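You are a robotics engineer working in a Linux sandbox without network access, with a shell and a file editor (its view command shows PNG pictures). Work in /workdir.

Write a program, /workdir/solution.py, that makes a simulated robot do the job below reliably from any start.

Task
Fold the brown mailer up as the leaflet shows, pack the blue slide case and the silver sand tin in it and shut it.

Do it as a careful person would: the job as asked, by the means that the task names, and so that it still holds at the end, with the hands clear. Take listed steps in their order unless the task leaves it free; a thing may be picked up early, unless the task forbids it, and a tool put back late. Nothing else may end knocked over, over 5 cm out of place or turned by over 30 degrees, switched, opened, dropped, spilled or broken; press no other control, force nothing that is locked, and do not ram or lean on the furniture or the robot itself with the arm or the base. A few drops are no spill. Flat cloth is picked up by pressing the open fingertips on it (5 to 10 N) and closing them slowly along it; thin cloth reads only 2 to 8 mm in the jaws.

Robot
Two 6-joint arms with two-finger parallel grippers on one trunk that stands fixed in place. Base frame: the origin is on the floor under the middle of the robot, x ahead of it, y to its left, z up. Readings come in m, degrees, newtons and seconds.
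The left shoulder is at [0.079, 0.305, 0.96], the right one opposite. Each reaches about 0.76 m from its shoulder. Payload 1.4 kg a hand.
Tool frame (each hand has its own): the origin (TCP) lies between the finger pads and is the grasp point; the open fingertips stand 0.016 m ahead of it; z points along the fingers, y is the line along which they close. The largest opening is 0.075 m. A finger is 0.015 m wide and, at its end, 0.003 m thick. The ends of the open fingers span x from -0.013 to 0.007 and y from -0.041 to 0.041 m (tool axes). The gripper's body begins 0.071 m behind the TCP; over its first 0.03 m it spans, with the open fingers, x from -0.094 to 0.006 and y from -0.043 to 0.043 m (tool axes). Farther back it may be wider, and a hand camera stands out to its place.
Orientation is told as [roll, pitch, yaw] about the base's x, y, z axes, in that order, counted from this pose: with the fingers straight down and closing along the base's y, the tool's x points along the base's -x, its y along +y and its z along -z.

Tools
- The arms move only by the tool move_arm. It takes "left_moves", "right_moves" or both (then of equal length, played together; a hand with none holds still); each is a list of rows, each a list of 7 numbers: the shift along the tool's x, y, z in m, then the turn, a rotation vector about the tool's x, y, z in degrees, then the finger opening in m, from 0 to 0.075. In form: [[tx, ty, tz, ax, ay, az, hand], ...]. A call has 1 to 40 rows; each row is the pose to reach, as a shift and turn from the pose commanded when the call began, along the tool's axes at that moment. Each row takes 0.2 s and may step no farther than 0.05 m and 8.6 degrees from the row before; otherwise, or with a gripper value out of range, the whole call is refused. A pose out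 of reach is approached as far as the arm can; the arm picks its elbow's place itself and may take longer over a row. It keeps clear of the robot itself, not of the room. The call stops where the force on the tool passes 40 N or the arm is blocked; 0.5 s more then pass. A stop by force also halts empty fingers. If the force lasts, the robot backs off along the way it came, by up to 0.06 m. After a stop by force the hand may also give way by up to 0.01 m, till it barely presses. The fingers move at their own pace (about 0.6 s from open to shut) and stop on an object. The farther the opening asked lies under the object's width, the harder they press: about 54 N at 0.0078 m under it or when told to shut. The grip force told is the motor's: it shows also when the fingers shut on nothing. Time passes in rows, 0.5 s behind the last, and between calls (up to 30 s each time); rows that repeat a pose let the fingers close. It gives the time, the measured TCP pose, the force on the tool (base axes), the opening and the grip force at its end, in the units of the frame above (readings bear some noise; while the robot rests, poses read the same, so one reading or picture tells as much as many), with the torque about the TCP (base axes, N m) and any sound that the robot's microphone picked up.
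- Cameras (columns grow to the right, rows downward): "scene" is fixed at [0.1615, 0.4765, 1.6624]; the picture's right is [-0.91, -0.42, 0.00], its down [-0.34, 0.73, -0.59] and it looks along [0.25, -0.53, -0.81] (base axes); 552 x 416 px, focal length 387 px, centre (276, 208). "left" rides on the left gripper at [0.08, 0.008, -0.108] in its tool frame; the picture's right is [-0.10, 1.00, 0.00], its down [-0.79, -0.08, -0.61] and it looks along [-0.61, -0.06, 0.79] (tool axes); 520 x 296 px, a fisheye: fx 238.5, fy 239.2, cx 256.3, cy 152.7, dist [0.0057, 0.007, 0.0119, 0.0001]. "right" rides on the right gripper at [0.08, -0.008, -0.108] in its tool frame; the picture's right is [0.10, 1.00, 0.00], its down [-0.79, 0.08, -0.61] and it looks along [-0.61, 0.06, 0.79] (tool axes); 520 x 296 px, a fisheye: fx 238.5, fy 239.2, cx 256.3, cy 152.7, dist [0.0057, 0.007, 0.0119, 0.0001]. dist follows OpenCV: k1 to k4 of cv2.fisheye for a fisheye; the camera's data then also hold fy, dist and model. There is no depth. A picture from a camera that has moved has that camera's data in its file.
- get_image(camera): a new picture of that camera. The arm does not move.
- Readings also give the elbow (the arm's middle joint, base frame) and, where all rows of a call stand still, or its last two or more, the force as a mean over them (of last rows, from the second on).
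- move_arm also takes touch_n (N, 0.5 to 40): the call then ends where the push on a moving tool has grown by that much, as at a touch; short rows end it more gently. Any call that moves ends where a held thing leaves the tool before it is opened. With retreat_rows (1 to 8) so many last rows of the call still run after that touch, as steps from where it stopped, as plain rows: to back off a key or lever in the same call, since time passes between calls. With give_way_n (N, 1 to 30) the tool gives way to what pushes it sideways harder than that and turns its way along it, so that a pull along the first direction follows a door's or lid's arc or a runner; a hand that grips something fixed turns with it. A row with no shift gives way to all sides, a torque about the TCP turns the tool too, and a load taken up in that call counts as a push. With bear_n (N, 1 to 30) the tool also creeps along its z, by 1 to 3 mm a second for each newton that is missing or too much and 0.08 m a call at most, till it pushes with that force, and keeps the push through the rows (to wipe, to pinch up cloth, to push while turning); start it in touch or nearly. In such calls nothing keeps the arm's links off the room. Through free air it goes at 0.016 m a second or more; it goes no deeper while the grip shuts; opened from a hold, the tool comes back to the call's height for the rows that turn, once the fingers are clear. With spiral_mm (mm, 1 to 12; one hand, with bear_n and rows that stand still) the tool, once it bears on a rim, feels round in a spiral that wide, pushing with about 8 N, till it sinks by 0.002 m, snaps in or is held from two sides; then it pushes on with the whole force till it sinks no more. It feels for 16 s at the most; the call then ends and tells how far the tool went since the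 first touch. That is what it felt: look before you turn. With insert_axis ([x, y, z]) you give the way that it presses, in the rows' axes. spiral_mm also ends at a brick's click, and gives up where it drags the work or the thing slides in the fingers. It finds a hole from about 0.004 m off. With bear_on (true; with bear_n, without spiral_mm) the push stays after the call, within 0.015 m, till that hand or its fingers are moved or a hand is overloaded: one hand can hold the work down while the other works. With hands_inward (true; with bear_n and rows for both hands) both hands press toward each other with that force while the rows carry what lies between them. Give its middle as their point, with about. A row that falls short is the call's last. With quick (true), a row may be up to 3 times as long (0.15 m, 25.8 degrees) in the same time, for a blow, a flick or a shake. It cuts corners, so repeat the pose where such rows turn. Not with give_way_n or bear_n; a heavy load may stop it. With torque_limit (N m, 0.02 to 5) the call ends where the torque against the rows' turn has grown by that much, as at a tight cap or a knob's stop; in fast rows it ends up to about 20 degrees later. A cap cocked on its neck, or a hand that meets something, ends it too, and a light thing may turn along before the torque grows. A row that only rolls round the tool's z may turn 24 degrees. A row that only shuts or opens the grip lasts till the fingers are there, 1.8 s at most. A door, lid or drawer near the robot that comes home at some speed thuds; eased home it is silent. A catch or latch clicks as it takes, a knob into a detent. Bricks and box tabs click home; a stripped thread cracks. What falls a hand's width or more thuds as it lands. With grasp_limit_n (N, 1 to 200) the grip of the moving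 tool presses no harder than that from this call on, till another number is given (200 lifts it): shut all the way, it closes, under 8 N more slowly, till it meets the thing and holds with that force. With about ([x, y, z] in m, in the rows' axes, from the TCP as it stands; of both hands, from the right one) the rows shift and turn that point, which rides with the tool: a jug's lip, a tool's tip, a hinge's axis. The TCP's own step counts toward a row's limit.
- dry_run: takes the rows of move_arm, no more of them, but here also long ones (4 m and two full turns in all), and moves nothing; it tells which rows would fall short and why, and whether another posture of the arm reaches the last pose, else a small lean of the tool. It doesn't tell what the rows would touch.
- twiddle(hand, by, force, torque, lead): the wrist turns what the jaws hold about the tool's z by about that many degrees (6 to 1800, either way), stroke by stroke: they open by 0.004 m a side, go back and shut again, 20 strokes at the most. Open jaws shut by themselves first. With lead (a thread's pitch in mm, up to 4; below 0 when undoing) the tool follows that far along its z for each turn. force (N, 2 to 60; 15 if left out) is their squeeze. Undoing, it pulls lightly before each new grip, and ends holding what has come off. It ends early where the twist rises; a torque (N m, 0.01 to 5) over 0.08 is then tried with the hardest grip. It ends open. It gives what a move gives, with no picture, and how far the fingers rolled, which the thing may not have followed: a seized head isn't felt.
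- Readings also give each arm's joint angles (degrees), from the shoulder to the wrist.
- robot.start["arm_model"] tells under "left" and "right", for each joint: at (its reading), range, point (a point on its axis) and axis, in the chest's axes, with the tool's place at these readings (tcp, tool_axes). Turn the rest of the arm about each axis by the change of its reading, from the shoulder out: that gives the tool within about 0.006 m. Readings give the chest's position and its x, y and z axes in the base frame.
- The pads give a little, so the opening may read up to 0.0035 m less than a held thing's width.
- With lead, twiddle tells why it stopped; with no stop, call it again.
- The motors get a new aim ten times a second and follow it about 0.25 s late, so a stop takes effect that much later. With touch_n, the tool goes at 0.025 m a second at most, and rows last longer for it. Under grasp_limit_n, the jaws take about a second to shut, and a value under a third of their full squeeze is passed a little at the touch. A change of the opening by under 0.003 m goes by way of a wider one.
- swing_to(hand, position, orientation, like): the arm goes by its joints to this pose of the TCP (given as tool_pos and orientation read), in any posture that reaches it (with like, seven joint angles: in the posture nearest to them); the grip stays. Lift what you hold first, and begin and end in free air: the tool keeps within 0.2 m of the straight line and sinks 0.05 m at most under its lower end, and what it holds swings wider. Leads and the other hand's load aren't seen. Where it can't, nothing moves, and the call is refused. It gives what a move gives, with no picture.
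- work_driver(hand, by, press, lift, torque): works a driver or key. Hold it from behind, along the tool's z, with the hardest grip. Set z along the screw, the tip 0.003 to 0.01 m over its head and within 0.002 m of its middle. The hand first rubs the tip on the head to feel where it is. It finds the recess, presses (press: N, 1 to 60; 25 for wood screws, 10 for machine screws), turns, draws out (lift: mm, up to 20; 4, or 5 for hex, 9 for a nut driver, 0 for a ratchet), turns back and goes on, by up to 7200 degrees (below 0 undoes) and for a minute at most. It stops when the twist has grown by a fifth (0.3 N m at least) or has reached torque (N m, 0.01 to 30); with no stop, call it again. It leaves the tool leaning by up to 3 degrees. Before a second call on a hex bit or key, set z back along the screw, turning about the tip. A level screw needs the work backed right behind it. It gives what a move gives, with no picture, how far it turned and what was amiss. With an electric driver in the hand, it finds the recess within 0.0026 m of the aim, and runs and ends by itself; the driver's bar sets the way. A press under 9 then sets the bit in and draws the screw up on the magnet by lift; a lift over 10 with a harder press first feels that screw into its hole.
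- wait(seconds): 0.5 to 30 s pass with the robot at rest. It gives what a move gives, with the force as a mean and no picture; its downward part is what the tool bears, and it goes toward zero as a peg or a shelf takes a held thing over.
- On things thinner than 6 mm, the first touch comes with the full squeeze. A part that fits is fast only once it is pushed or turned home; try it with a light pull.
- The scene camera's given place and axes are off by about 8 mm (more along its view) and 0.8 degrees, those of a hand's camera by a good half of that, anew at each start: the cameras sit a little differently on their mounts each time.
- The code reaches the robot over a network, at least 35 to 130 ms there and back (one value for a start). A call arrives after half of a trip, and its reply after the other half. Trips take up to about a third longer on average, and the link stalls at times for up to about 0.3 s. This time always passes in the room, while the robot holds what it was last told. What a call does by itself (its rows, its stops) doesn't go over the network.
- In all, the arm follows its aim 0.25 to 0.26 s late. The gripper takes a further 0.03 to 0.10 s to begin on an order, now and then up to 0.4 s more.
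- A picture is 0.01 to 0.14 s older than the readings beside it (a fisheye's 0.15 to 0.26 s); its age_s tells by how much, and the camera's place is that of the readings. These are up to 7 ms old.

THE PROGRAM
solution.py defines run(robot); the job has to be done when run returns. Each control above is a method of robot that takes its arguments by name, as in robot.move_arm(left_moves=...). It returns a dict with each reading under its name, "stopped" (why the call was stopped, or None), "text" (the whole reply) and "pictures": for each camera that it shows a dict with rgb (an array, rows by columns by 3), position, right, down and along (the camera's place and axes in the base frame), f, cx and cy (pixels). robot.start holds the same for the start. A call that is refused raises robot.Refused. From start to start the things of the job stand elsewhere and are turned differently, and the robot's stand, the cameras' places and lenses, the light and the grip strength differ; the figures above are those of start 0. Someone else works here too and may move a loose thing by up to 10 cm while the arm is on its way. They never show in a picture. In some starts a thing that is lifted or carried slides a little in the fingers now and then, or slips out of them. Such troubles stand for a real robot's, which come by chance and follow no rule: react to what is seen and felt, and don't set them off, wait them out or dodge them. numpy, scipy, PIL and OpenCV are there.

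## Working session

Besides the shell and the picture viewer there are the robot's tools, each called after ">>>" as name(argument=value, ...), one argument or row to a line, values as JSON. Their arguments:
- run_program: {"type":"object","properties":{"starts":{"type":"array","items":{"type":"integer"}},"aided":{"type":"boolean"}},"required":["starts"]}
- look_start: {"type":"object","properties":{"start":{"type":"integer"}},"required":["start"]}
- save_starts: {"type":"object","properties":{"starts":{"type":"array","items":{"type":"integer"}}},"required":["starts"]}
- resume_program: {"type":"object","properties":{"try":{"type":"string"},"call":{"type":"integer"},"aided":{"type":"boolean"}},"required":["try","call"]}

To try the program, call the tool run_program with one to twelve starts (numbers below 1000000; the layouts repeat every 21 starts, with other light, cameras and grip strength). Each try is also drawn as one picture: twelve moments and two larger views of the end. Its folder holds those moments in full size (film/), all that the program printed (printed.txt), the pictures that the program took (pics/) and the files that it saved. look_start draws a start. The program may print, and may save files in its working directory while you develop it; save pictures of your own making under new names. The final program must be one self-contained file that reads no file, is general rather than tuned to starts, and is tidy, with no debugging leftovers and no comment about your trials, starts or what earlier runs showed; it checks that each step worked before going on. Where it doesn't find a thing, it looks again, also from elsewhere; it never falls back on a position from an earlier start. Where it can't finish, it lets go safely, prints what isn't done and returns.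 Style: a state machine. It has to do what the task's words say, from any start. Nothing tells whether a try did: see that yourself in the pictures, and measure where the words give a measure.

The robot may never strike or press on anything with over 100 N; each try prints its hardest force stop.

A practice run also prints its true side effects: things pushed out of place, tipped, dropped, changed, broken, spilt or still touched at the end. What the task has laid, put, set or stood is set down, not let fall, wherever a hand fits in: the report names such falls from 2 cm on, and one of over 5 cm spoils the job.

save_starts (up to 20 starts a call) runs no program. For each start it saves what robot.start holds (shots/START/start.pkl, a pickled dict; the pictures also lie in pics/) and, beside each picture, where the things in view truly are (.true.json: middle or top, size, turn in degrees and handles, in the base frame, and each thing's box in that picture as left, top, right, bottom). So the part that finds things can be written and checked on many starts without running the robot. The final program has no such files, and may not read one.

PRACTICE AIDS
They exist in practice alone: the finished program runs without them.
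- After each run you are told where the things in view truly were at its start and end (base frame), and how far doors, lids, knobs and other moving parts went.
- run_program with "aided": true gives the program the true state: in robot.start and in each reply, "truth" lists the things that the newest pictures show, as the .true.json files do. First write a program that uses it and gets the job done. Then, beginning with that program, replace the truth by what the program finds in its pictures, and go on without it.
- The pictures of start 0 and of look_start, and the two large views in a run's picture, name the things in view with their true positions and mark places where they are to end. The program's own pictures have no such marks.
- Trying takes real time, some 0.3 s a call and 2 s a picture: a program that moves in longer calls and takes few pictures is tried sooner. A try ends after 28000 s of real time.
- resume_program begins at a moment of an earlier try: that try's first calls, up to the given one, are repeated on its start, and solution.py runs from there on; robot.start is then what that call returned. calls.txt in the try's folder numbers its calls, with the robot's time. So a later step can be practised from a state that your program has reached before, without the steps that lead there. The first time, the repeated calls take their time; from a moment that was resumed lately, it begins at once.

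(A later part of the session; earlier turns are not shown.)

```bash
cd /workdir; cat src/f_job.py
```

```text
# ---------------------------------------------------------------- the job
SIGHT = np.array([-0.55, 0.0, 0.835])
CAMERA = np.array([80.0, 0.0, -108.0])


BLANK = np.vstack(PANEL_POINTS)
PRESS_SPOTS = [(side * x, y) for x, y in ((190, 0), (122, 0), (112, -82), (112, 82), (106, 174), (35, -88), (35, 250)) for side in (-1, 1)]
PLAIN = {CASE: 0.3, TIN: 0.38}
PACKING_TILT = 32
TRIES = {'lay_out': 10, 'build_side': 5, 'pack': 6, 'recover': 12}


class Job(Rig):
    def __init__(self, robot):
        super().__init__(robot)
        self.items, self.table, self.foot, self.path = {}, None, None, None
        self.locked, self.packed, self.shut = set(), {}, False
        self.guesses, self.tries = [], collections.Counter()

    def local(self, x, y, z):
        """A place over the table, in the mailer's frame."""
        return (np.array([x, y, TABLE + z]) - self.mailer.origin) @ self.mailer.axes

    def heading(self, azimuth, tilt, roll):
        """Tool axes in the mailer's frame for an azimuth of the robot's."""
        return aim(azimuth - self.mailer.yaw, tilt, roll)

    def survey(self):
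        for hand in HANDS:
            self.grip(hand, OPEN)
        for hand in sorted(HANDS, key=lambda hand: -abs(self.read_pose(hand)[0][1])):
            self.rest(hand)
        view = self.picture('scene')
        found, match = search_mailer(view, Mailer(400, 0, 0), np.arange(0, 360, 4))
        self.belief = Belief()
        self.belief.mean[PLACE] = found.x, found.y, found.yaw
        if self.belief.observe(view) < 0.5:
            raise Trouble('the mailer is not in sight')
        self.mailer, views = self.belief.mailer(), [view]
        for hand in HANDS:
            seen = 0
            for q in self.viewpoints(hand):
                self.fly(hand, (*forward(hand, q)[:2], None))
                seen += self.look(hand, search=seen < 2) > 0.6
                views.append(self.view)
            self.rest(hand)
            if seen < 3:
                raise Trouble(f'the {hand} camera does not find the mailer')
        views = [self.belief.corrected(view)[0] for view in views]
        self.table, self.others['leaflet'] = table_and_leaflet(views)
        self.foot = self.others['leaflet'][:, 0].min()
        for name in SIZE:
            if not any(self.notice(name, view) for view in views):
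                self.seek(name)

    def viewpoints(self, hand, count=5):
        """Postures as unlike as can be from which a hand's camera overlooks the mailer, the highest first."""
        obstacles, options = self.obstacles(hand), []
        for azimuth, tilt, roll, distance in itertools.product((0, 30, 60, 90), (0, 20, 40, 60), range(0, 360, 45), (270, 330)):
            R = self.heading(-SIDE[hand] * azimuth, tilt, roll)
            eye = np.array([0, 30, 0]) - R @ SIGHT * distance
            q, margin = self.posture(hand, eye, R, CAMERA)
            if margin > 6 and q[2] < 155 and eye[2] > 170 and (self.mailer.axes @ eye)[0] < 40 and self.clearance(hand, q, OPEN, obstacles) > 45:
                options.append((eye[2], q))
        if not options:
            raise Trouble(f'the {hand} camera does not get over the mailer')
        chosen = [max(options, key=lambda option: option[0])[1]]
        while len(chosen) < count:
            chosen.append(max((q for _, q in options), key=lambda q: np.linalg.norm((q - chosen) * [2, 2, 2, 1, 1, 0.6], axis=1).min()))
        return chosen[:1] + sorted(chosen[1:], key=lambda q: q[5] * np.sign(chosen[0][5]), reverse=True)


    # ------------------------------------------------------------ the things to pack
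    def notice(self, name, view, near=None):
        """Find an item in a view, anywhere on the table or near a place, and note where it lies."""
        middle, half = (self.table.mean(0), np.diff(self.table, axis=0)[0] / 2) if near is None else (near[:2], (130, 130))
        score, pose = find_item(view, name, middle, half)
        if score < PLAIN[name] + 0.05 * (near is None):
            return False
        self.lay(name, pose)
        return True

    def lay(self, name, pose):
        top = np.mgrid[-0.5:0.5:7j, -0.5:0.5:5j, 1:2].reshape(3, -1).T
        top = top[np.hypot(top[:, 0], top[:, 1]) < 0.51] if name == TIN else top
        self.items[name], self.others[name] = pose, top * SIZE[name] @ rotv(UP, pose[2]).T + [*pose[:2], TABLE]

    def spy(self, name, camera, near=None):
        self.look(camera)
        return self.notice(name, self.belief.corrected(self.view)[0], near)

    def seek(self, name):
        for hand in HANDS:
            self.rest(hand)
        if self.spy(name, 'scene'):
            return
        for azimuth, hand in itertools.product((0, -45, 45, -80), HANDS):
            self.rest(hand, azimuth * SIDE[hand])
            if self.spy(name, hand):
                return
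        raise Trouble(f'the {name} is not in sight')

    def hand_for(self, name):
        """The nearer hand, the azimuth from its shoulder to the item, and the distance."""
        x, y, _ = self.items[name]
        hand = HANDS[int(y < 0)]
        x, y, _ = np.array([x, y, 0]) - MIRROR[hand] @ SHOULDER
        return hand, np.degrees(np.arctan2(y, x)), np.hypot(x, y)

    def grasp_for(self, name, tilts):
        """The azimuth and tilt with which the nearer hand can best take an item, or None."""
        (hand, radial, _), (x, y, yaw) = self.hand_for(name), self.items[name]
        obstacles = self.obstacles(hand, but=name)
        turns = [wrap(yaw - radial + half) for half in (0, 180)] if name == CASE else np.arange(-90, 91, 15)
        for room, tilt, turn in itertools.product((8, 1), tilts, sorted(turns, key=abs)):
            R = self.heading(radial + turn, tilt, 180)
            postures = [self.posture(hand, self.local(x, y, z), R) for z in (4, 80)]
            if all(margin > 3 and self.clearance(hand, q, OPEN, obstacles, TABLE - 20) > room for q, margin in postures):
                return radial + turn, tilt
        return None

    def take(self, name, tilts):
        """Grip an item; returns the hand and its azimuth and tilt, or None where no grasp with these tilts is at hand."""
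        for _ in range(5):
            (hand, _, _), before, grasp = self.hand_for(name), self.items[name], self.grasp_for(name, tilts)
            if grasp is None:
                return None
            R = self.heading(*grasp, 180)
            self.fly(hand, self.way(hand, self.local(*before[:2], 80), R, grip=OPEN))
            if not self.spy(name, hand, before):
                self.seek(name)
                continue
            x, y, yaw = self.items[name]
            twist = wrap(yaw - grasp[0], 180) * (name == CASE)
            if np.hypot(x - before[0], y - before[1]) > 15 or abs(twist) > 8:
                continue
            grasp = grasp[0] + twist, grasp[1]
            R = self.heading(*grasp, 180)
            self.go(hand, self.way(hand, self.local(x, y, 32), R), step=20)
            if self.spy(name, hand, before) and np.hypot(*(self.items[name][:2] - [x, y])) > 8:
                continue
            self.settle(hand, self.local(x, y, 4), R, step=12)
            self.grip(hand, 0, grasp_limit_n=30)
            self.say('took', hand)
            if -5 < self.opening(hand) - SIZE[name][1] < 3:
                del self.others[name]
                return hand, *grasp
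            self.grip(hand, OPEN, loose=True, grasp_limit_n=200)
            self.lift(hand, 70)
        raise Trouble(f'the {name} does not come between the fingers')

    def bring(self, name, hand, stops):
        """Carry the held item through stops (place in the mailer's frame, azimuth, tilt), set it down at the last and open."""
        steps = [step for a, b in zip(stops, stops[1:]) for step in np.linspace(a, b, int(np.abs(np.subtract(b, a)).max() / 25) + 2)[1:]]
        ways = [self.way(hand, step[:3], self.heading(*step[3:], 180)) for step in steps]
        place, R = steps[-1][:3], self.heading(*steps[-1][3:], 180)
        self.guesses = []
        try:
            self.go(hand, *ways[:-1], step=26)
            if self.opening(hand) < SIZE[name][1] - 8:
                raise Trouble(f'the {name} has slipped out')
        except Trouble:
            self.put_back(name, hand, ways)
            raise
        self.say('carried', hand)
        shift = self.settle(hand, place + 12 * UP, R, step=10)
        self.go(hand, self.way(hand, place + shift - 2 * UP, R), step=5, hold=1)
        self.say('down', hand)
        self.grip(hand, SIZE[name][1] + 7, hold=2, grasp_limit_n=200)
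        self.lay(name, np.r_[(self.mailer.origin + self.mailer.axes @ place)[:2], steps[-1][3]])

    def put_back(self, name, hand, ways):
        """After a mishap on the way: carry the item back if it is still held, else note where it has left the fingers."""
        here = self.read_pose(hand)[0]
        if self.opening(hand) > SIZE[name][1] - 8 and self.reading[hand + '_grasp_force'] > 3:
            nearest = np.argmin([np.linalg.norm(way[0] - here) for way in ways])
            self.go(hand, *ways[nearest::-1], (ways[0][0] - 16 * UP, *ways[0][1:]), step=12, hold=1, loose=True)
        self.lay(name, np.r_[(self.mailer.origin + self.mailer.axes @ self.pose(hand)[0])[:2], self.items[name][2]])

    def in_the_way(self, x, y, radius):
        if np.hypot((x - self.path[-1][0]) / (250 + radius), y / (295 + radius)) < 1:
            return True
        return any(cdist([[x, y]], (BLANK @ rotv(UP, pose[2]).T)[:, :2] + pose[:2]).min() < radius + 20 for pose in self.path)

    def berth(self, name, hand):
        """A free place beside the work, on a hand's side."""
        low, high = self.table
        places = itertools.product(range(360, 520, 20), SIDE[hand] * np.arange(340, 540, 20))
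        for x, y in sorted(places, key=lambda place: np.hypot(place[0] - 400, abs(place[1]) - 400)):
            crowded = any(np.hypot(x - pose[0], y - pose[1]) < 130 for other, pose in self.items.items() if other != name)
            if x > low[0] + 80 and low[1] + 70 < y < high[1] - 70 and not crowded and not self.in_the_way(x, y, 45):
                return x, y
        raise Trouble(f'there is no free place for the {name}')

    def draw_near(self, name):
        """Slide an item that lies too far off for a grasp toward the arm: the tin nipped at its near side, the case pressed on top."""
        hand, radial, _ = self.hand_for(name)
        press = 5.0 * (name == CASE)

        def spot(height, short):
            return np.r_[self.items[name][:2], height] - short * unit(radial)

        for tilt, height, short in ((20, 20, 0), (30, 20, 0), (40, 20, 0), (45, 20, 10)) if press else ((46, 7, 0), (48, 9, 5), (50, 11, 10), (52, 12, 17)):
            R = self.heading(radial, tilt, 180)
            if self.posture(hand, self.local(*spot(height, short)), R)[1] > 4:
                break
        self.fly(hand, self.way(hand, self.local(*spot(125, 55)), R, grip=OPEN))
        if not self.spy(name, hand, self.items[name]):
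            return self.seek(name)
        start, obstacles = spot(height, short), self.obstacles(hand, but=name)[:, :2]

        def track(turn):
            return start - np.outer(np.arange(15, 125, 15), unit(radial + turn))

        turn = max(range(-60, 61, 15), key=lambda turn: min(cdist(track(turn)[:, :2], obstacles).min(), 60) - abs(turn) / 10)
        force = -(press * UP + (0.5 + 0.5 * press) * unit(radial + turn)) @ self.mailer.axes
        self.go(hand, self.way(hand, self.local(*spot(height + 20, short + 15)), R, grip=0 if press else OPEN), step=15, hold=2)
        self.go(hand, self.way(hand, self.local(*start), R), self.way(hand, self.local(*start), R, -press * UP), step=5)
        self.grip(hand, 0, grasp_limit_n=12, loose=True)
        self.say('nipped', hand)
        self.go(hand, *[self.way(hand, self.local(*place), R, force) for place in track(turn)], step=12, hold=1, loose=True)
        self.say('drawn', hand)
        self.grip(hand, 0 if press else OPEN, grasp_limit_n=200, loose=True)
        self.lift(hand, 70)
        self.lay(name, np.r_[track(turn)[-1, :2], self.items[name][2]])
        self.grip(hand, OPEN)
        if not self.spy(name, hand, self.items[name]):
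            self.seek(name)

    def park(self, name):
        """Set an item down beside the work, turned so that it is easy to take."""
        for _ in range(4):
            held = self.take(name, (0, 20, 32, 40, -12))
            if held:
                hand, azimuth, tilt = held
                start, goal = self.items[name][:2], self.berth(name, hand)
                self.bring(name, hand, [(*self.local(*place, z), turn, tilt) for place, z, turn in
                                        ((start, 4, azimuth), (start, 35, azimuth), (goal, 35, 0), (goal, 4, 0))])
                return self.lift(hand, 70)
            self.draw_near(name)
        raise Trouble(f'the {name} is out of reach')

    def at_hand(self, name):
        x, y, _ = self.items[name]
        return abs(y) > 200 and not self.in_the_way(x, y, SIZE[name][0] / 2) and self.grasp_for(name, [PACKING_TILT]) is not None

    def pack(self, name):
        """Take an item from the table and set it down in the box, beside the other one."""
        if np.hypot(*self.local(*self.items[name][:2], 0)[:2]) < 110 and self.find_inside(name):
            return
        held = self.take(name, [PACKING_TILT]) if abs(self.items[name][1]) > 180 else None
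        if held is None:
            return self.park(name)
        hand, azimuth, tilt = held
        x = next((np.clip(other - 54 * np.sign(other), -40, 40) for other in self.packed.values()), 24)
        start, ahead = self.local(*self.items[name][:2], 4), wrap(self.mailer.yaw + 90)
        beside = np.sign(start[0]) * min(abs(start[0]), 200)
        self.bring(name, hand, [(*start, azimuth, tilt), (*start + 35 * UP, azimuth, tilt), (beside, -70, 90, ahead, tilt), (x, -70, 90, ahead, tilt),
                                (x, -8, 88, ahead, tilt), (x, 3, 50, ahead, tilt), (x, 4, 7, ahead, tilt)])
        R = self.pose(hand)[1]
        self.go(hand, *[self.way(hand, np.array([x, y, z]), R) for y, z in ((2, 32), (-20, 75), (-75, 110))], step=15, hold=1)
        self.unsure(1, 0.5)
        if not self.find_inside(name, hand):
            raise Trouble(f'the {name} is not seen in the box')

    def find_inside(self, name, first='right'):
        for hand in (first, OTHER[first]):
            self.overlook(hand)
            score, pose = find_item(self.belief.corrected(self.view)[0], name, self.mailer.origin[:2], (36, 60), TABLE + CARD)
            self.say('inside %.2f %s' % (score, self.local(*pose[:2], 0)))
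            self.rest(hand)
            if score > PLAIN[name] - 0.05:
                self.packed[name] = self.local(*pose[:2], 0)[0]
                self.others.pop(name, None)
                return True
        return False

    def overlook(self, hand):
        """Look into the box from above a side wall."""
        side = -SIDE[hand]
        self.fly(hand, self.way(hand, (65 * side, -12, 115), aim(90 + 90 * side, 0, 180), grip=OPEN))
        self.see(hand)

    # ------------------------------------------------------------ laying the blank out
    def course(self, yaw):
        """Poses through which the flat blank gets to its work place, with the lid to one side, clear of the leaflet."""
        start = self.belief.mean[PLACE]
        goal = np.array([min(self.foot - 252, 440), -50 * unit(yaw)[0], start[2] + wrap(yaw - start[2])])
        poses = np.linspace(start, goal, int(np.abs((goal - start) * [1, 1, 3]).max() / 12) + 3)
        for pose in poses[1:-1]:
            extent = (BLANK @ rotv(UP, pose[2]).T)[:, 0]
            pose[0] = min(max(pose[0], self.table[0, 0] - 125 - extent.min()), self.foot - 22 - extent.max())
        return poses

    def clear(self):
        for name in SIZE:
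            if not self.at_hand(name):
                self.park(name)
                self.rest(self.hand_for(name)[0])

    def track(self, hand, spot, poses):
        """Where a hand presses on a spot of the blank at each pose (in the mailer's present frame), its axes, and how well that suits."""
        places = np.array([pose[:2] + (rotv(UP, pose[2]) @ [*spot, 0])[:2] for pose in poses])
        inset, (x, y) = places[:, 0].min() - self.table[0, 0] - 15, places.mean(0) - (MIRROR[hand] @ SHOULDER)[:2]
        places, options = np.array([self.local(*place, CARD) for place in places]), []
        # Upright fingers are best: tilted ones dig in when they are pushed ahead.
        for tilt, roll in itertools.product((3, 8, 14, 22), (0, 45, 90)):
            R = self.heading(np.degrees(np.arctan2(y, x)), tilt, 180 - SIDE[hand] * roll)
            postures = [self.posture(hand, place, R) for place in places[[0, len(places) // 2, -1]]]
            margin = min(15, *[min(margin, off_trunk(hand, q, 0)) for q, margin in postures])
            options.append((places, R, min(margin, inset) - tilt / 3 - roll / 90))
            if margin == 15:
                break
        return max(options, key=lambda option: option[2])

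    def drag(self):
        """Slide the blank along a stretch of its course, with the shut fingertips of both hands pressed on flaps far apart."""
        poses = self.path[:len(self.path) // 2 + 1] if abs(self.path[-1, 2] - self.path[0, 2]) > 50 else self.path
        across = {spot: np.array([(rotv(UP, pose[2]) @ [*spot, 0])[1] for pose in poses]) for spot in PRESS_SPOTS}
        pairs = {(a, b): (across[a] - across[b]).min() for a, b in itertools.permutations(PRESS_SPOTS, 2)}
        track = functools.cache(lambda hand, spot: self.track(hand, spot, poses))
        pairs = sorted((pair for pair in pairs if pairs[pair] > 215),
                       key=lambda pair: -min(track(*press)[2] for press in zip(HANDS, pair)) - min(pairs[pair], 320) / 15)
        spots = dict(zip(HANDS, pairs[max(self.tries['recover', ] - 1, 0) % 3]))
        before = self.belief.mean[PLACE].copy()
        for hand in HANDS:
            places, R, _ = track(hand, spots[hand])
            self.fly(hand, self.way(hand, places[0] + 60 * UP, R, grip=0))
            if self.look(hand) < 0.45 or np.abs(self.belief.mean[PLACE] - before).max() > 12:
                raise Trouble('the mailer is not where it was')
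        tracks, load = {hand: self.track(hand, spots[hand], poses)[:2] for hand in HANDS}, 9.0
        self.say('spots %s' % spots)
        self.move({hand: [self.way(hand, places[0] + height * UP, R, -force * UP) for height, force in ((34, 0), (8, 0), (4, 0), (0, 0), (0, 3), (0, load))]
                   for hand, (places, R) in tracks.items()}, step=30)
        self.say('pressed', *HANDS)
        pulls = {hand: [0.6 * load * step / (np.linalg.norm(step) + 0.5) for step in np.gradient(places, axis=0)] for hand, (places, _) in tracks.items()}
        extra, last = {hand: np.zeros(3) for hand in HANDS}, len(poses) - 1
        for first in range(0, last + 3, 3):
            for hand, (places, _) in tracks.items():
                lag = places[min(first, last)] - self.pose(hand)[0]
                extra[hand] = np.clip(extra[hand] + [0.12 * lag[0], 0.12 * lag[1], -0.7 * (load + self.force(hand)[2])], [-3, -3, -4], [3, 3, 8])
            steps = np.minimum(np.arange(first + 1, first + 4), last)
            self.move({hand: [self.way(hand, places[i], R, pulls[hand][i] + extra[hand] - load * UP) for i in steps] for hand, (places, R) in tracks.items()})
            self.say('drag %s %s' % (self.reading['left_force'], self.reading['right_force']), *HANDS)
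        self.belief.mean[PLACE] = poses[-1]
        self.unsure(8, 4)
        self.say('dragged', *HANDS)
        for hand in HANDS:
            self.lift(hand, 110)
        for hand in HANDS:
            self.look(hand, search=hand == 'left')

    def laid_out(self):
        self.path = min((self.course(0), self.course(180)), key=lambda path: abs(path[-1, 2] - path[0, 2]))
        return (np.abs(self.path[-1] - self.path[0]) < [14, 25, 4.5]).all()

    def lay_out(self):
        """Clear the items away from the work and slide the blank to its place."""
        self.clear()
        if not self.laid_out():
            self.drag()
        if self.laid_out():
            for hand in HANDS:
                self.rest(hand)
```

```bash
cd /workdir; cat src/g_walls.py src/h_ears.py
```

```text
    # ------------------------------------------------------------ small skills
    def spot(self, name, x, y, z=CARD / 2, **angles):
        """A point of a panel, and the panel's inward normal, with some creases at other angles than the present ones."""
        R, t = fold(self.mailer.angles | angles)[name]
        return R @ [x, y, z] + t, R[:, 2]

    def flat_side(self, hand, place, azimuth, *tilts):
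        """The roll with which the fingers' flat side faces an azimuth and the arm is farthest from its limits."""
        return max((90, -90), key=lambda roll: min(self.posture(hand, place, aim(azimuth, tilt, roll))[1] for tilt in tilts))

    def press(self, hand, place, R, force=16.0):
        """Hold the card down with the shut fingertips."""
        place = np.array(place, float)
        self.fly(hand, self.way(hand, place + 45 * UP, R, grip=0))
        self.see(hand)
        self.go(hand, self.way(hand, place + 8 * UP, R), step=20)
        self.go(hand, self.way(hand, place, R), self.way(hand, place, R, -force * UP), step=6)

    def lift(self, hand, height=50.0):
        place, R = self.pose(hand)
        top = next((place + k * height * UP for k in (1, 0.7, 0.4) if self.posture(hand, place + k * height * UP, R)[1] > 0), place - 30 * R[:, 2])
        self.go(hand, self.way(hand, place + 0.1 * (top - place), R), self.way(hand, top, R), step=20)

    def touch_table(self, hand, place, R, at):
        """Lower a fingertip till the arm lags behind; returns the height at which it stands."""
        for z in np.arange(-2.0, -15, -3):
            self.go(hand, self.way(hand, place + z * UP, R, at=at), step=5)
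            height = self.pose(hand, at)[0][2]
            if height - z > 1.8:
                return height
        raise Trouble('the table is not where it was seen')

    def scoop(self, hand, name, edge):
        """Give a flap that lies flat a first bend, bearing harder on its edge each time that it does not come up."""
        for push in (8.0, 9.5, 7.0, 11.0):
            if self.mailer.angles[name] < 9:
                self.flick(hand, name, edge, push)
        self.require(**{name: 9})

    def flick(self, hand, name, edge, push, upto=42):
        """A fingertip bears against a flap's cut edge and lifts it by friction."""
        _, hinge, out, _ = PANELS[name]
        edge = np.array([*edge, 0.0])
        length, azimuth = (edge - hinge) @ out, np.degrees(np.arctan2(-out[1], -out[0]))
        roll = self.flat_side(hand, edge, azimuth, -4, -20)
        R = aim(azimuth, -4, roll)
        at = np.array([0.0, -2 * np.sign(out @ R[:, 1]), 16.0])
        self.fly(hand, self.way(hand, edge + 10 * out + 40 * UP, R, grip=0, at=at))
        self.see(hand)
        self.go(hand, self.way(hand, edge + 8 * out + 5 * UP, R, at=at), step=20)
        self.say('low %s' % self.reading[hand + '_force'], hand, at=at)
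        edge[2] = self.touch_table(hand, edge + 8 * out, R, at)
        self.say('table %s %s' % (self.reading[hand + '_force'], self.reading[hand + '_moment']), hand, at=at)
        self.go(hand, *[self.way(hand, edge + gap * out, R, -force * out - 1.5 * UP, at=at) for gap, force in ((8, 0), (0, 1), (0, push))], step=4)
        for _ in range(2):
            slip = (self.pose(hand, at)[0] - edge) @ out
            self.say('edge %.1f %s %s' % (slip, self.reading[hand + '_force'], self.reading[hand + '_moment']), hand, at=at)
            if slip < -12:
                return self.lift(hand)
            edge += out * slip
            self.go(hand, self.way(hand, edge, R, -push * out - 1.5 * UP, at=at), step=4)
        ways = []
        for angle in range(3, upto + 1, 3):
            turn = rotv(np.cross(out, UP), angle)
            R = aim(azimuth, -np.clip(angle - 3, 4, 20), roll)
            ways.append(self.way(hand, edge + length * (turn @ out - out), R, turn @ (min(1.2, angle / 12) * UP - push * out), at=at))
        self.go(hand, *ways, step=6)
        self.say('arc', hand, at=at)
        place = self.pose(hand, at)[0]
        self.go(hand, self.way(hand, place + 3 * turn @ out, R, at=at), self.way(hand, place + 25 * out + 10 * UP, R, at=at), step=10)
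        self.unsure(2, 1, **{name: (0.5 * upto - 5, 8)})
        self.see(hand)

    def against(self, hand, name, x, y, angle, R):
        """The command that bears against the front or back wall's outer face and holds it at an angle."""
        place, normal = self.spot(name, x, y, -2.0, **{name: angle})
        return self.way(hand, place, R, normal * (50 + 0.9 * angle + 11 * max(angle - 137, 0)) / (abs(y) - 54) - UP * np.clip(angle - 110, 0, 20) / 20)

    # ------------------------------------------------------------ front and back wall
    def sideways(self):
        """The hands at the front wall and at the lid, and the mailer's x toward the robot, while the lid points to one side."""
        return ('right', 'left', -1) if self.mailer.axes[1, 1] > 0 else ('left', 'right', 1)

    def scoop_tuck(self):
        first, second, near = self.sideways()
        self.guesses = [{'tuck': 0}, {'tuck': 16}]
        self.press(first, (20 * near, 145, 4), aim(90, 50, -90 * near))
        self.scoop(second, 'tuck', (20 * near, 279.5))
        self.lift(first)

    def raise_walls(self):
        """Bend the front and the back wall well past upright, so that they spring back to about upright."""
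        self.guesses = [{'front': front, 'back': back} for front, back in ((0, 0), (16, 0), (55, 0), (85, 0), (85, 25), (85, 55), (85, 80))]
        self.raise_front()
        self.raise_back()
        self.guesses = []

    def raise_front(self):
        first, second, near = self.sideways()
        x = 32 * near
        self.fly(first, self.way(first, (x, -150, 70), aim(90, 20, -90 * near)))
        self.press(second, (x, 25, 4), aim(-90, 50, 90 * near))
        self.scoop(first, 'front', (x, -117.3))
        R = aim(90, 52, -90 * near)
        self.fly(first, self.way(first, (x, -135, 20), R))
        self.go(first, self.way(first, (x, -126, 4), R), self.way(first, (x, -108, 4), R), step=10)
        self.go(first, *[self.against(first, 'front', x, -102, a, aim(90, np.interp(a, [30, 90], [52, 58]), -90 * near)) for a in range(10, 131, 10)], step=12)
        self.go(first, *[self.against(first, 'front', x, -102, a, aim(90, 58, -90 * near)) for a in (140, 148, 156)], step=4)
        self.say('bend', first)
        self.unsure(2, 1, front=(150, 4), **{'front_ear' + k: (-30, 10) for k in '+-'})
        self.lift(second)
        self.say('left', first)
        self.see(second)

    def raise_back(self):
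        first, second, near = self.sideways()
        x = 15 * near

        def axes(tilt):
            return aim(-90 - near * np.interp(tilt, [52, 70], [0, 10]), tilt, 90 * near)

        def polar(angle, radius, tilt, push=0.0):
            along = rotv([1, 0, 0], angle) @ [0, 1, 0]
            return self.way(second, [x, 54.1, 1.5] + radius * along, axes(tilt), push * np.cross([1, 0, 0], along))

        self.fly(second, self.way(second, (x, 300, 25), axes(52)))
        self.see(second)
        self.go(second, *[self.way(second, (x, y, z), axes(tilt)) for y, z, tilt in ((290, 7, 54), (260, 8, 56), (230, 17, 66), (197, 29, 75))], step=10)
        self.say('under', second, first)
        for part in (((20, 143, 76), (30, 143, 76), (40, 142, 74)), ((55, 141, 70), (70, 141, 66)), ((85, 140, 66), (95, 139, 66), (106, 139, 66))):
            self.go(second, *[polar(*p, 1.0) for p in part], step=15)
            self.say('lift', second, first)
        self.go(second, *[polar(*p) for p in ((90, 140, 66), (75, 141, 66), (60, 142, 70), (42, 142, 74), (40, 52, 74))], step=15)
        self.say('back', second, first)
        for part in (((50, 48, 72), (65, 48, 70)), ((80, 48, 66), (95, 48, 60), (110, 48, 60)), ((120, 48, 60),)):
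            self.go(second, *[self.against(second, 'back', x, 54 + r, a, axes(tilt)) for a, r, tilt in part], step=15)
            self.say('bend', second, first)
        RA, R = self.pose(first)[1], axes(60)

        def both(*pairs):
            self.move({first: [self.against(first, 'front', 32 * near, -102, a, RA) for a, _ in pairs],
                       second: [self.against(second, 'back', x, 102, a, R) for _, a in pairs]}, step=5)

        both((148, 124), (140, 130), (134, 136), (132, 142))
        self.wait(12)
        self.say('held', second, first)
        both((128, 130), (118, 118), (104, 104))
        self.move({first: [self.way(first, (32 * near, -90, 50), RA)], second: [self.way(second, (x, 90, 50), R)]}, step=8)
        self.unsure(4, 2, front=(88, 4), back=(80, 4), lid=(0, 3), tuck=(15, 6), **{'front_ear' + k: (-15, 8) for k in '+-'})
        self.move({first: [self.way(first, (32 * near, -170, 80), RA)], second: [self.way(second, (x, 190, 80), R)]}, hold=1)
        self.see(first)
        self.see(second)

    # ------------------------------------------------------------ ears
    def pinch(self, hand, wall, place, R, lead, opening=50):
        """Grip the front or back wall, coming in by `lead`, and so stand it upright."""
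        place, lead = np.array(place, float), np.array(lead, float)

        def aside():
            return np.array([0, np.sign(place[1]) * 60 / np.tan(np.radians(self.mailer.angles[wall])), 0])

        self.fly(hand, self.way(hand, place + aside() + lead, R, grip=OPEN))
        self.see(hand)
        self.go(hand, self.way(hand, place + aside() + 0.7 * lead, R, grip=opening), self.way(hand, place + aside(), R), step=15)
        self.go(hand, *[self.way(hand, place + k * aside(), R, grip=w) for k, w in ((0.7, 45), (0.3, 25), (0, 12), (0, 0))], hold=3, loose=True)
        self.say('pinched', hand)
        if not 0.8 < self.opening(hand) < 5:
            raise Trouble(f'the {wall} wall is not between the fingers')
        place[2] = self.pose(hand)[0][2]
        self.unsure(2.5, 1, **{wall: (90, 2)})
        self.holds[hand] = place, R, lead
        return place

    def let_go(self, hand, lead, opening=30):
        place, R = self.pose(hand)
        self.go(hand, self.way(hand, place, R), self.way(hand, place, R, grip=opening), hold=2, loose=True)
        self.go(hand, self.way(hand, place + lead, R), step=20)

    def carry(self, hand, place, R):
        """Slide the mailer by its gripped front wall toward its work place, lid at the far side, as far as the wrist turns."""
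        start, ways = self.mailer, []
        change = np.array([max(400, self.table[0, 0] + 72) - start.x, -start.y, wrap(-90 - start.yaw)])
        for k in np.linspace(0, 1, int(np.abs(change * [1, 1, 3]).max() / 12) + 2):
            last, self.mailer = self.mailer, Mailer(*self.belief.mean[PLACE] + k * change, start.angles)
            if k and self.posture(hand, place, R)[1] < 3:
                self.mailer = last
                break
            ways.append(self.way(hand, place + UP, R))
        self.go(hand, *ways, hold=1)
        self.belief.mean[PLACE] = self.mailer.x, self.mailer.y, self.mailer.yaw
        self.unsure(4, 2)

    def turn_box(self):
        """Grip the front wall from above and turn the mailer so that this wall faces the robot."""
        hand, other, near = self.sideways()
        self.rest(other)
        R = aim(90 - 90 * near, 0, 0)
        self.carry(hand, self.pinch(hand, 'front', (30 * near, -54.1, 39), R, 65 * UP), R)
        self.say('turned', hand)
        self.let_go(hand, 50 * UP, OPEN)
        self.unsure(4, 1, front=(87, 3), back=(self.mailer.angles['back'] - 2, 5))
        self.see(hand)
        self.rest(hand)

    def hold_front(self, side):
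        """The hand of the other side grips the front wall, draws the mailer to its place and presses it down."""
        hand, R = HANDS[side < 0], aim(90 - 90 * side, 37 if self.locked else 32, 180)
        place = self.pinch(hand, 'front', (-38 * side, -54.1, 39), R, 65 * UP)
        self.carry(hand, place, R)
        self.go(hand, self.way(hand, place, R, -6 * UP), step=5)
        self.say('hold', hand)

    def hold_back(self, side):
        """The same hand changes over to the back wall, which it reaches along the ear that is not folded yet."""
        hand, R = HANDS[side < 0], aim(90 - 90 * side, 54, 0)
        self.let_go(hand, 60 * UP)
        self.unsure(2, 1, front=(87, 3))
        place = self.pinch(hand, 'back', (-72 * side, 54.1, 41), R, (-85 * side, 0, 10), OPEN)
        self.go(hand, self.way(hand, place, R, -6 * UP), step=5)
        self.say('hold', hand)

    def bear(self, hand, point, normal, R, force, grip=None):
        """The command with which the shut fingertips bear on a surface point, pushing along its normal."""
        x, y, _ = normal @ R
        return self.way(hand, point - normal * (5.5 * abs(x) + 2.8 * abs(y)), R, force, grip)

    def fold_ear(self, side, wall, upto=154):
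        hand, name, R = HANDS[side > 0], wall + '_ear' + '-+'[side > 0], aim(90 + 90 * side, 39, 14 * side)
        x, y = side * 124, {'front': -71, 'back': 71}[wall]

        def at(angle, push=1.0):
            point, normal = self.spot(name, x, y, 0, **{name: angle})
            return self.bear(hand, point, normal, R, push * (17 + 0.3 * angle) / 39 * normal, 0)

        first = self.mailer.angles[name] - 20
        start = self.spot(name, x, y, -3, **{name: first})[0]
        self.fly(hand, self.way(hand, start + [35 * side, 0, 12], R, grip=0))
        self.see(hand)
        self.go(hand, self.way(hand, start, R), *[at(a) for a in np.arange(first + 20, upto, 10)], at(upto), step=8, hold=8)
        self.say('swept', hand)
        self.go(hand, *[at(a) for a in (135, 120, 105, 90)], self.way(hand, (135 * side, y * 0.25, 20), R), step=10, hold=1)
        self.unsure(1.5, 1, **{name: (82, 8), wall: (self.mailer.angles[wall] - 2, 4)})
        self.see(hand)

    # ------------------------------------------------------------ side walls
    def build_side(self, side):
        """Fold both ears of a side in, and roll the side wall over them till its tabs click."""
        holder, k = HANDS[side < 0], '-+'[side > 0]
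        chain = [name + k for name in ('outer', 'top', 'inner')]
        self.guesses = [dict(zip(chain, angles)) for angles in ((0, 0, 0), (35, 5, 5), (50, 45, 10), (51, 50, 62), (89, 75, 104))]
        if self.mailer.angles[chain[0]] > 78:
            self.pinch_side(side)
            self.seat(side)
        else:
            self.hold_front(side)
            for wall, upto in itertools.product(('back', 'front'), (154, 160, 164)):
                if self.mailer.angles[chain[0]] < 20 and self.mailer.angles[wall + '_ear' + k] < 74:
                    self.fold_ear(side, wall, upto)
            self.require(**{'back_ear' + k: 68, 'front_ear' + k: 68})
            if not self.locked:
                self.hold_back(side)
            self.fold_side(side)
            self.seat(side)
            self.let_go(holder, self.holds[holder][2], 50)
        self.guesses = []
        for hand in HANDS:
            self.rest(hand)

    def fold_side(self, side):
        holder, hand, k = HANDS[side < 0], HANDS[side > 0], '-+'[side > 0]
        held, held_axes, _ = self.holds[holder]

        def tipped(angle, press):
            turn, pivot = rotv([0, -side, 0], angle), np.array([-88.3 * side, 0, 0])
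            return self.way(holder, pivot + turn @ (held - pivot), turn @ held_axes, -press * UP)

        def tips(upper, tilt, opening):
            """The command that has the upper fingertip at a place (outward, up) of the side wall's section."""
            x, z = np.array(upper) + opening / 2 * np.array([np.cos(np.radians(tilt)), -np.sin(np.radians(tilt))])
            return self.way(hand, np.array([side * x, -6, z]), aim(90 + 90 * side, tilt, 90 * side) @ rotv([0, 1, 0], -np.interp(tilt, [30, 60], [30, 22])), grip=opening)

        def arc(angle, radius):
            return 88.3 + radius * np.cos(np.radians(angle)), 1.5 + radius * np.sin(np.radians(angle))

        self.clicks, raised = 0, self.mailer.angles['outer' + k]
        if self.mailer.angles['top' + k] > 25:
            self.fly(hand, tips((125, 125), 55, 70))
            self.see(hand)
            self.go(hand, tips((112, 108), 55, 70), tips((75, 108), 55, 70), step=8)
        else:
            self.fly(hand, tips((250, 20), 54, 0))
            self.see(hand)
            self.go(holder, tipped(0, 2), tipped(7 * (raised < 8), 2), step=2, turn=1, hold=1)
            self.say('tipped', holder)
            self.go(hand, tips((235, 11), 54, 0), tips((203, 11), 54, 0), step=10)
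            self.go(holder, tipped(0, 2), tipped(0, 7), step=2, turn=1)
            self.say('under', hand, holder)
            rise = ((15, 115, 60, 0), (30, 116, 66, 0), (45, 116, 68, 0), (60, 116, 68, 0), (72, 116, 66, 30), (85, 116, 64, 70))
            self.go(hand, *[tips(arc(angle, radius), tilt, opening) for angle, radius, tilt, opening in rise], step=12)
            self.say('up', hand, holder)
            self.go(hand, tips((78, 117), 66, 70), step=6, turn=4)
        over = (((56, 109), 60, 70), ((39, 92), 42, 70), ((30, 68), 29, 70), ((35, 39), 12, 57), ((46, 25), 3, 45), ((56, 17), 0, 35), ((62, 13), 0, 29))
        self.go(hand, *[tips(*stop) for stop in over], step=6, turn=4, loose=True)
        self.say('over', hand)
        self.go(hand, tips((76, 13), 0, 15), tips((85, 13), 0, 0), hold=4, loose=True)
        self.say('pinch', hand, holder)

    def pinch_side(self, side):
        """Grip a side wall again that stands but has not locked."""
        hand, R = HANDS[side > 0], aim(90 + 90 * side, 0, 90 * side) @ rotv([0, 1, 0], -30)
        self.fly(hand, self.way(hand, (80 * side, -25, 90), R, grip=OPEN))
        self.see(hand)
        self.go(hand, *[self.way(hand, (x * side, -6, z), R, grip=opening) for x, z, opening in ((80, 60, 45), (76, 15, 45), (85, 15, 0))], step=6, hold=4, loose=True)

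    def seat(self, side):
        """Rock the fingers round the gripped side wall, so that they hold it only lightly and its tabs sink; then press it home."""
        hand, k = HANDS[side > 0], '-+'[side > 0]
        place, R = self.pose(hand)
        if not 6.5 < self.opening(hand) < 12:
            raise Trouble('a side wall is not between the fingers')

        def rocked(lean, z, force=0):
            return self.way(hand, np.array([place[0] + 0.45 * lean * side, place[1], z]), rotv([0, -side, 0], lean) @ R, -force * UP, 13)

        for _ in range(3):
            self.go(hand, rocked(9, 22), rocked(9, 22), *[rocked(lean, 4 + 2 * lean, lean - 3) for lean in np.arange(8.5, 3.4, -0.5)], turn=3, loose=True)
            self.say('slid', hand)
            if self.clicks >= 2:
                break
            self.go(hand, rocked(4, 22), step=5, loose=True)
        self.let_go(hand, (0, -25, 75), 34)
        self.say('free', hand)
        self.unsure(2, 1, **{name + k: (90, 4) for name in ('outer', 'top', 'inner', 'front_ear', 'back_ear')})
        if self.clicks < 2:
            self.recognise([self.picture(hand)], self.guesses[-2:])
            self.require(**{'outer' + k: 78})
        self.go(hand, self.way(hand, (81.5 * side, 0, 84), R, grip=0), self.way(hand, (81.5 * side, 0, 72), R), step=10)
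        for force in (8, 13):
            self.go(hand, self.way(hand, (81.5 * side, 0, 68), R, -force * UP), step=5, hold=1)
            self.say('press', hand)
            if self.clicks >= 2:
                break
        self.lift(hand)
        if self.clicks < 2:
            raise Trouble('the tabs of a side wall do not click into their slots')
        self.locked.add(side)
        self.guesses = []
        self.unsure(1, 0.5, **{name + k: (90, 2) for name in ('outer', 'top', 'inner')})
        self.see(hand)
```

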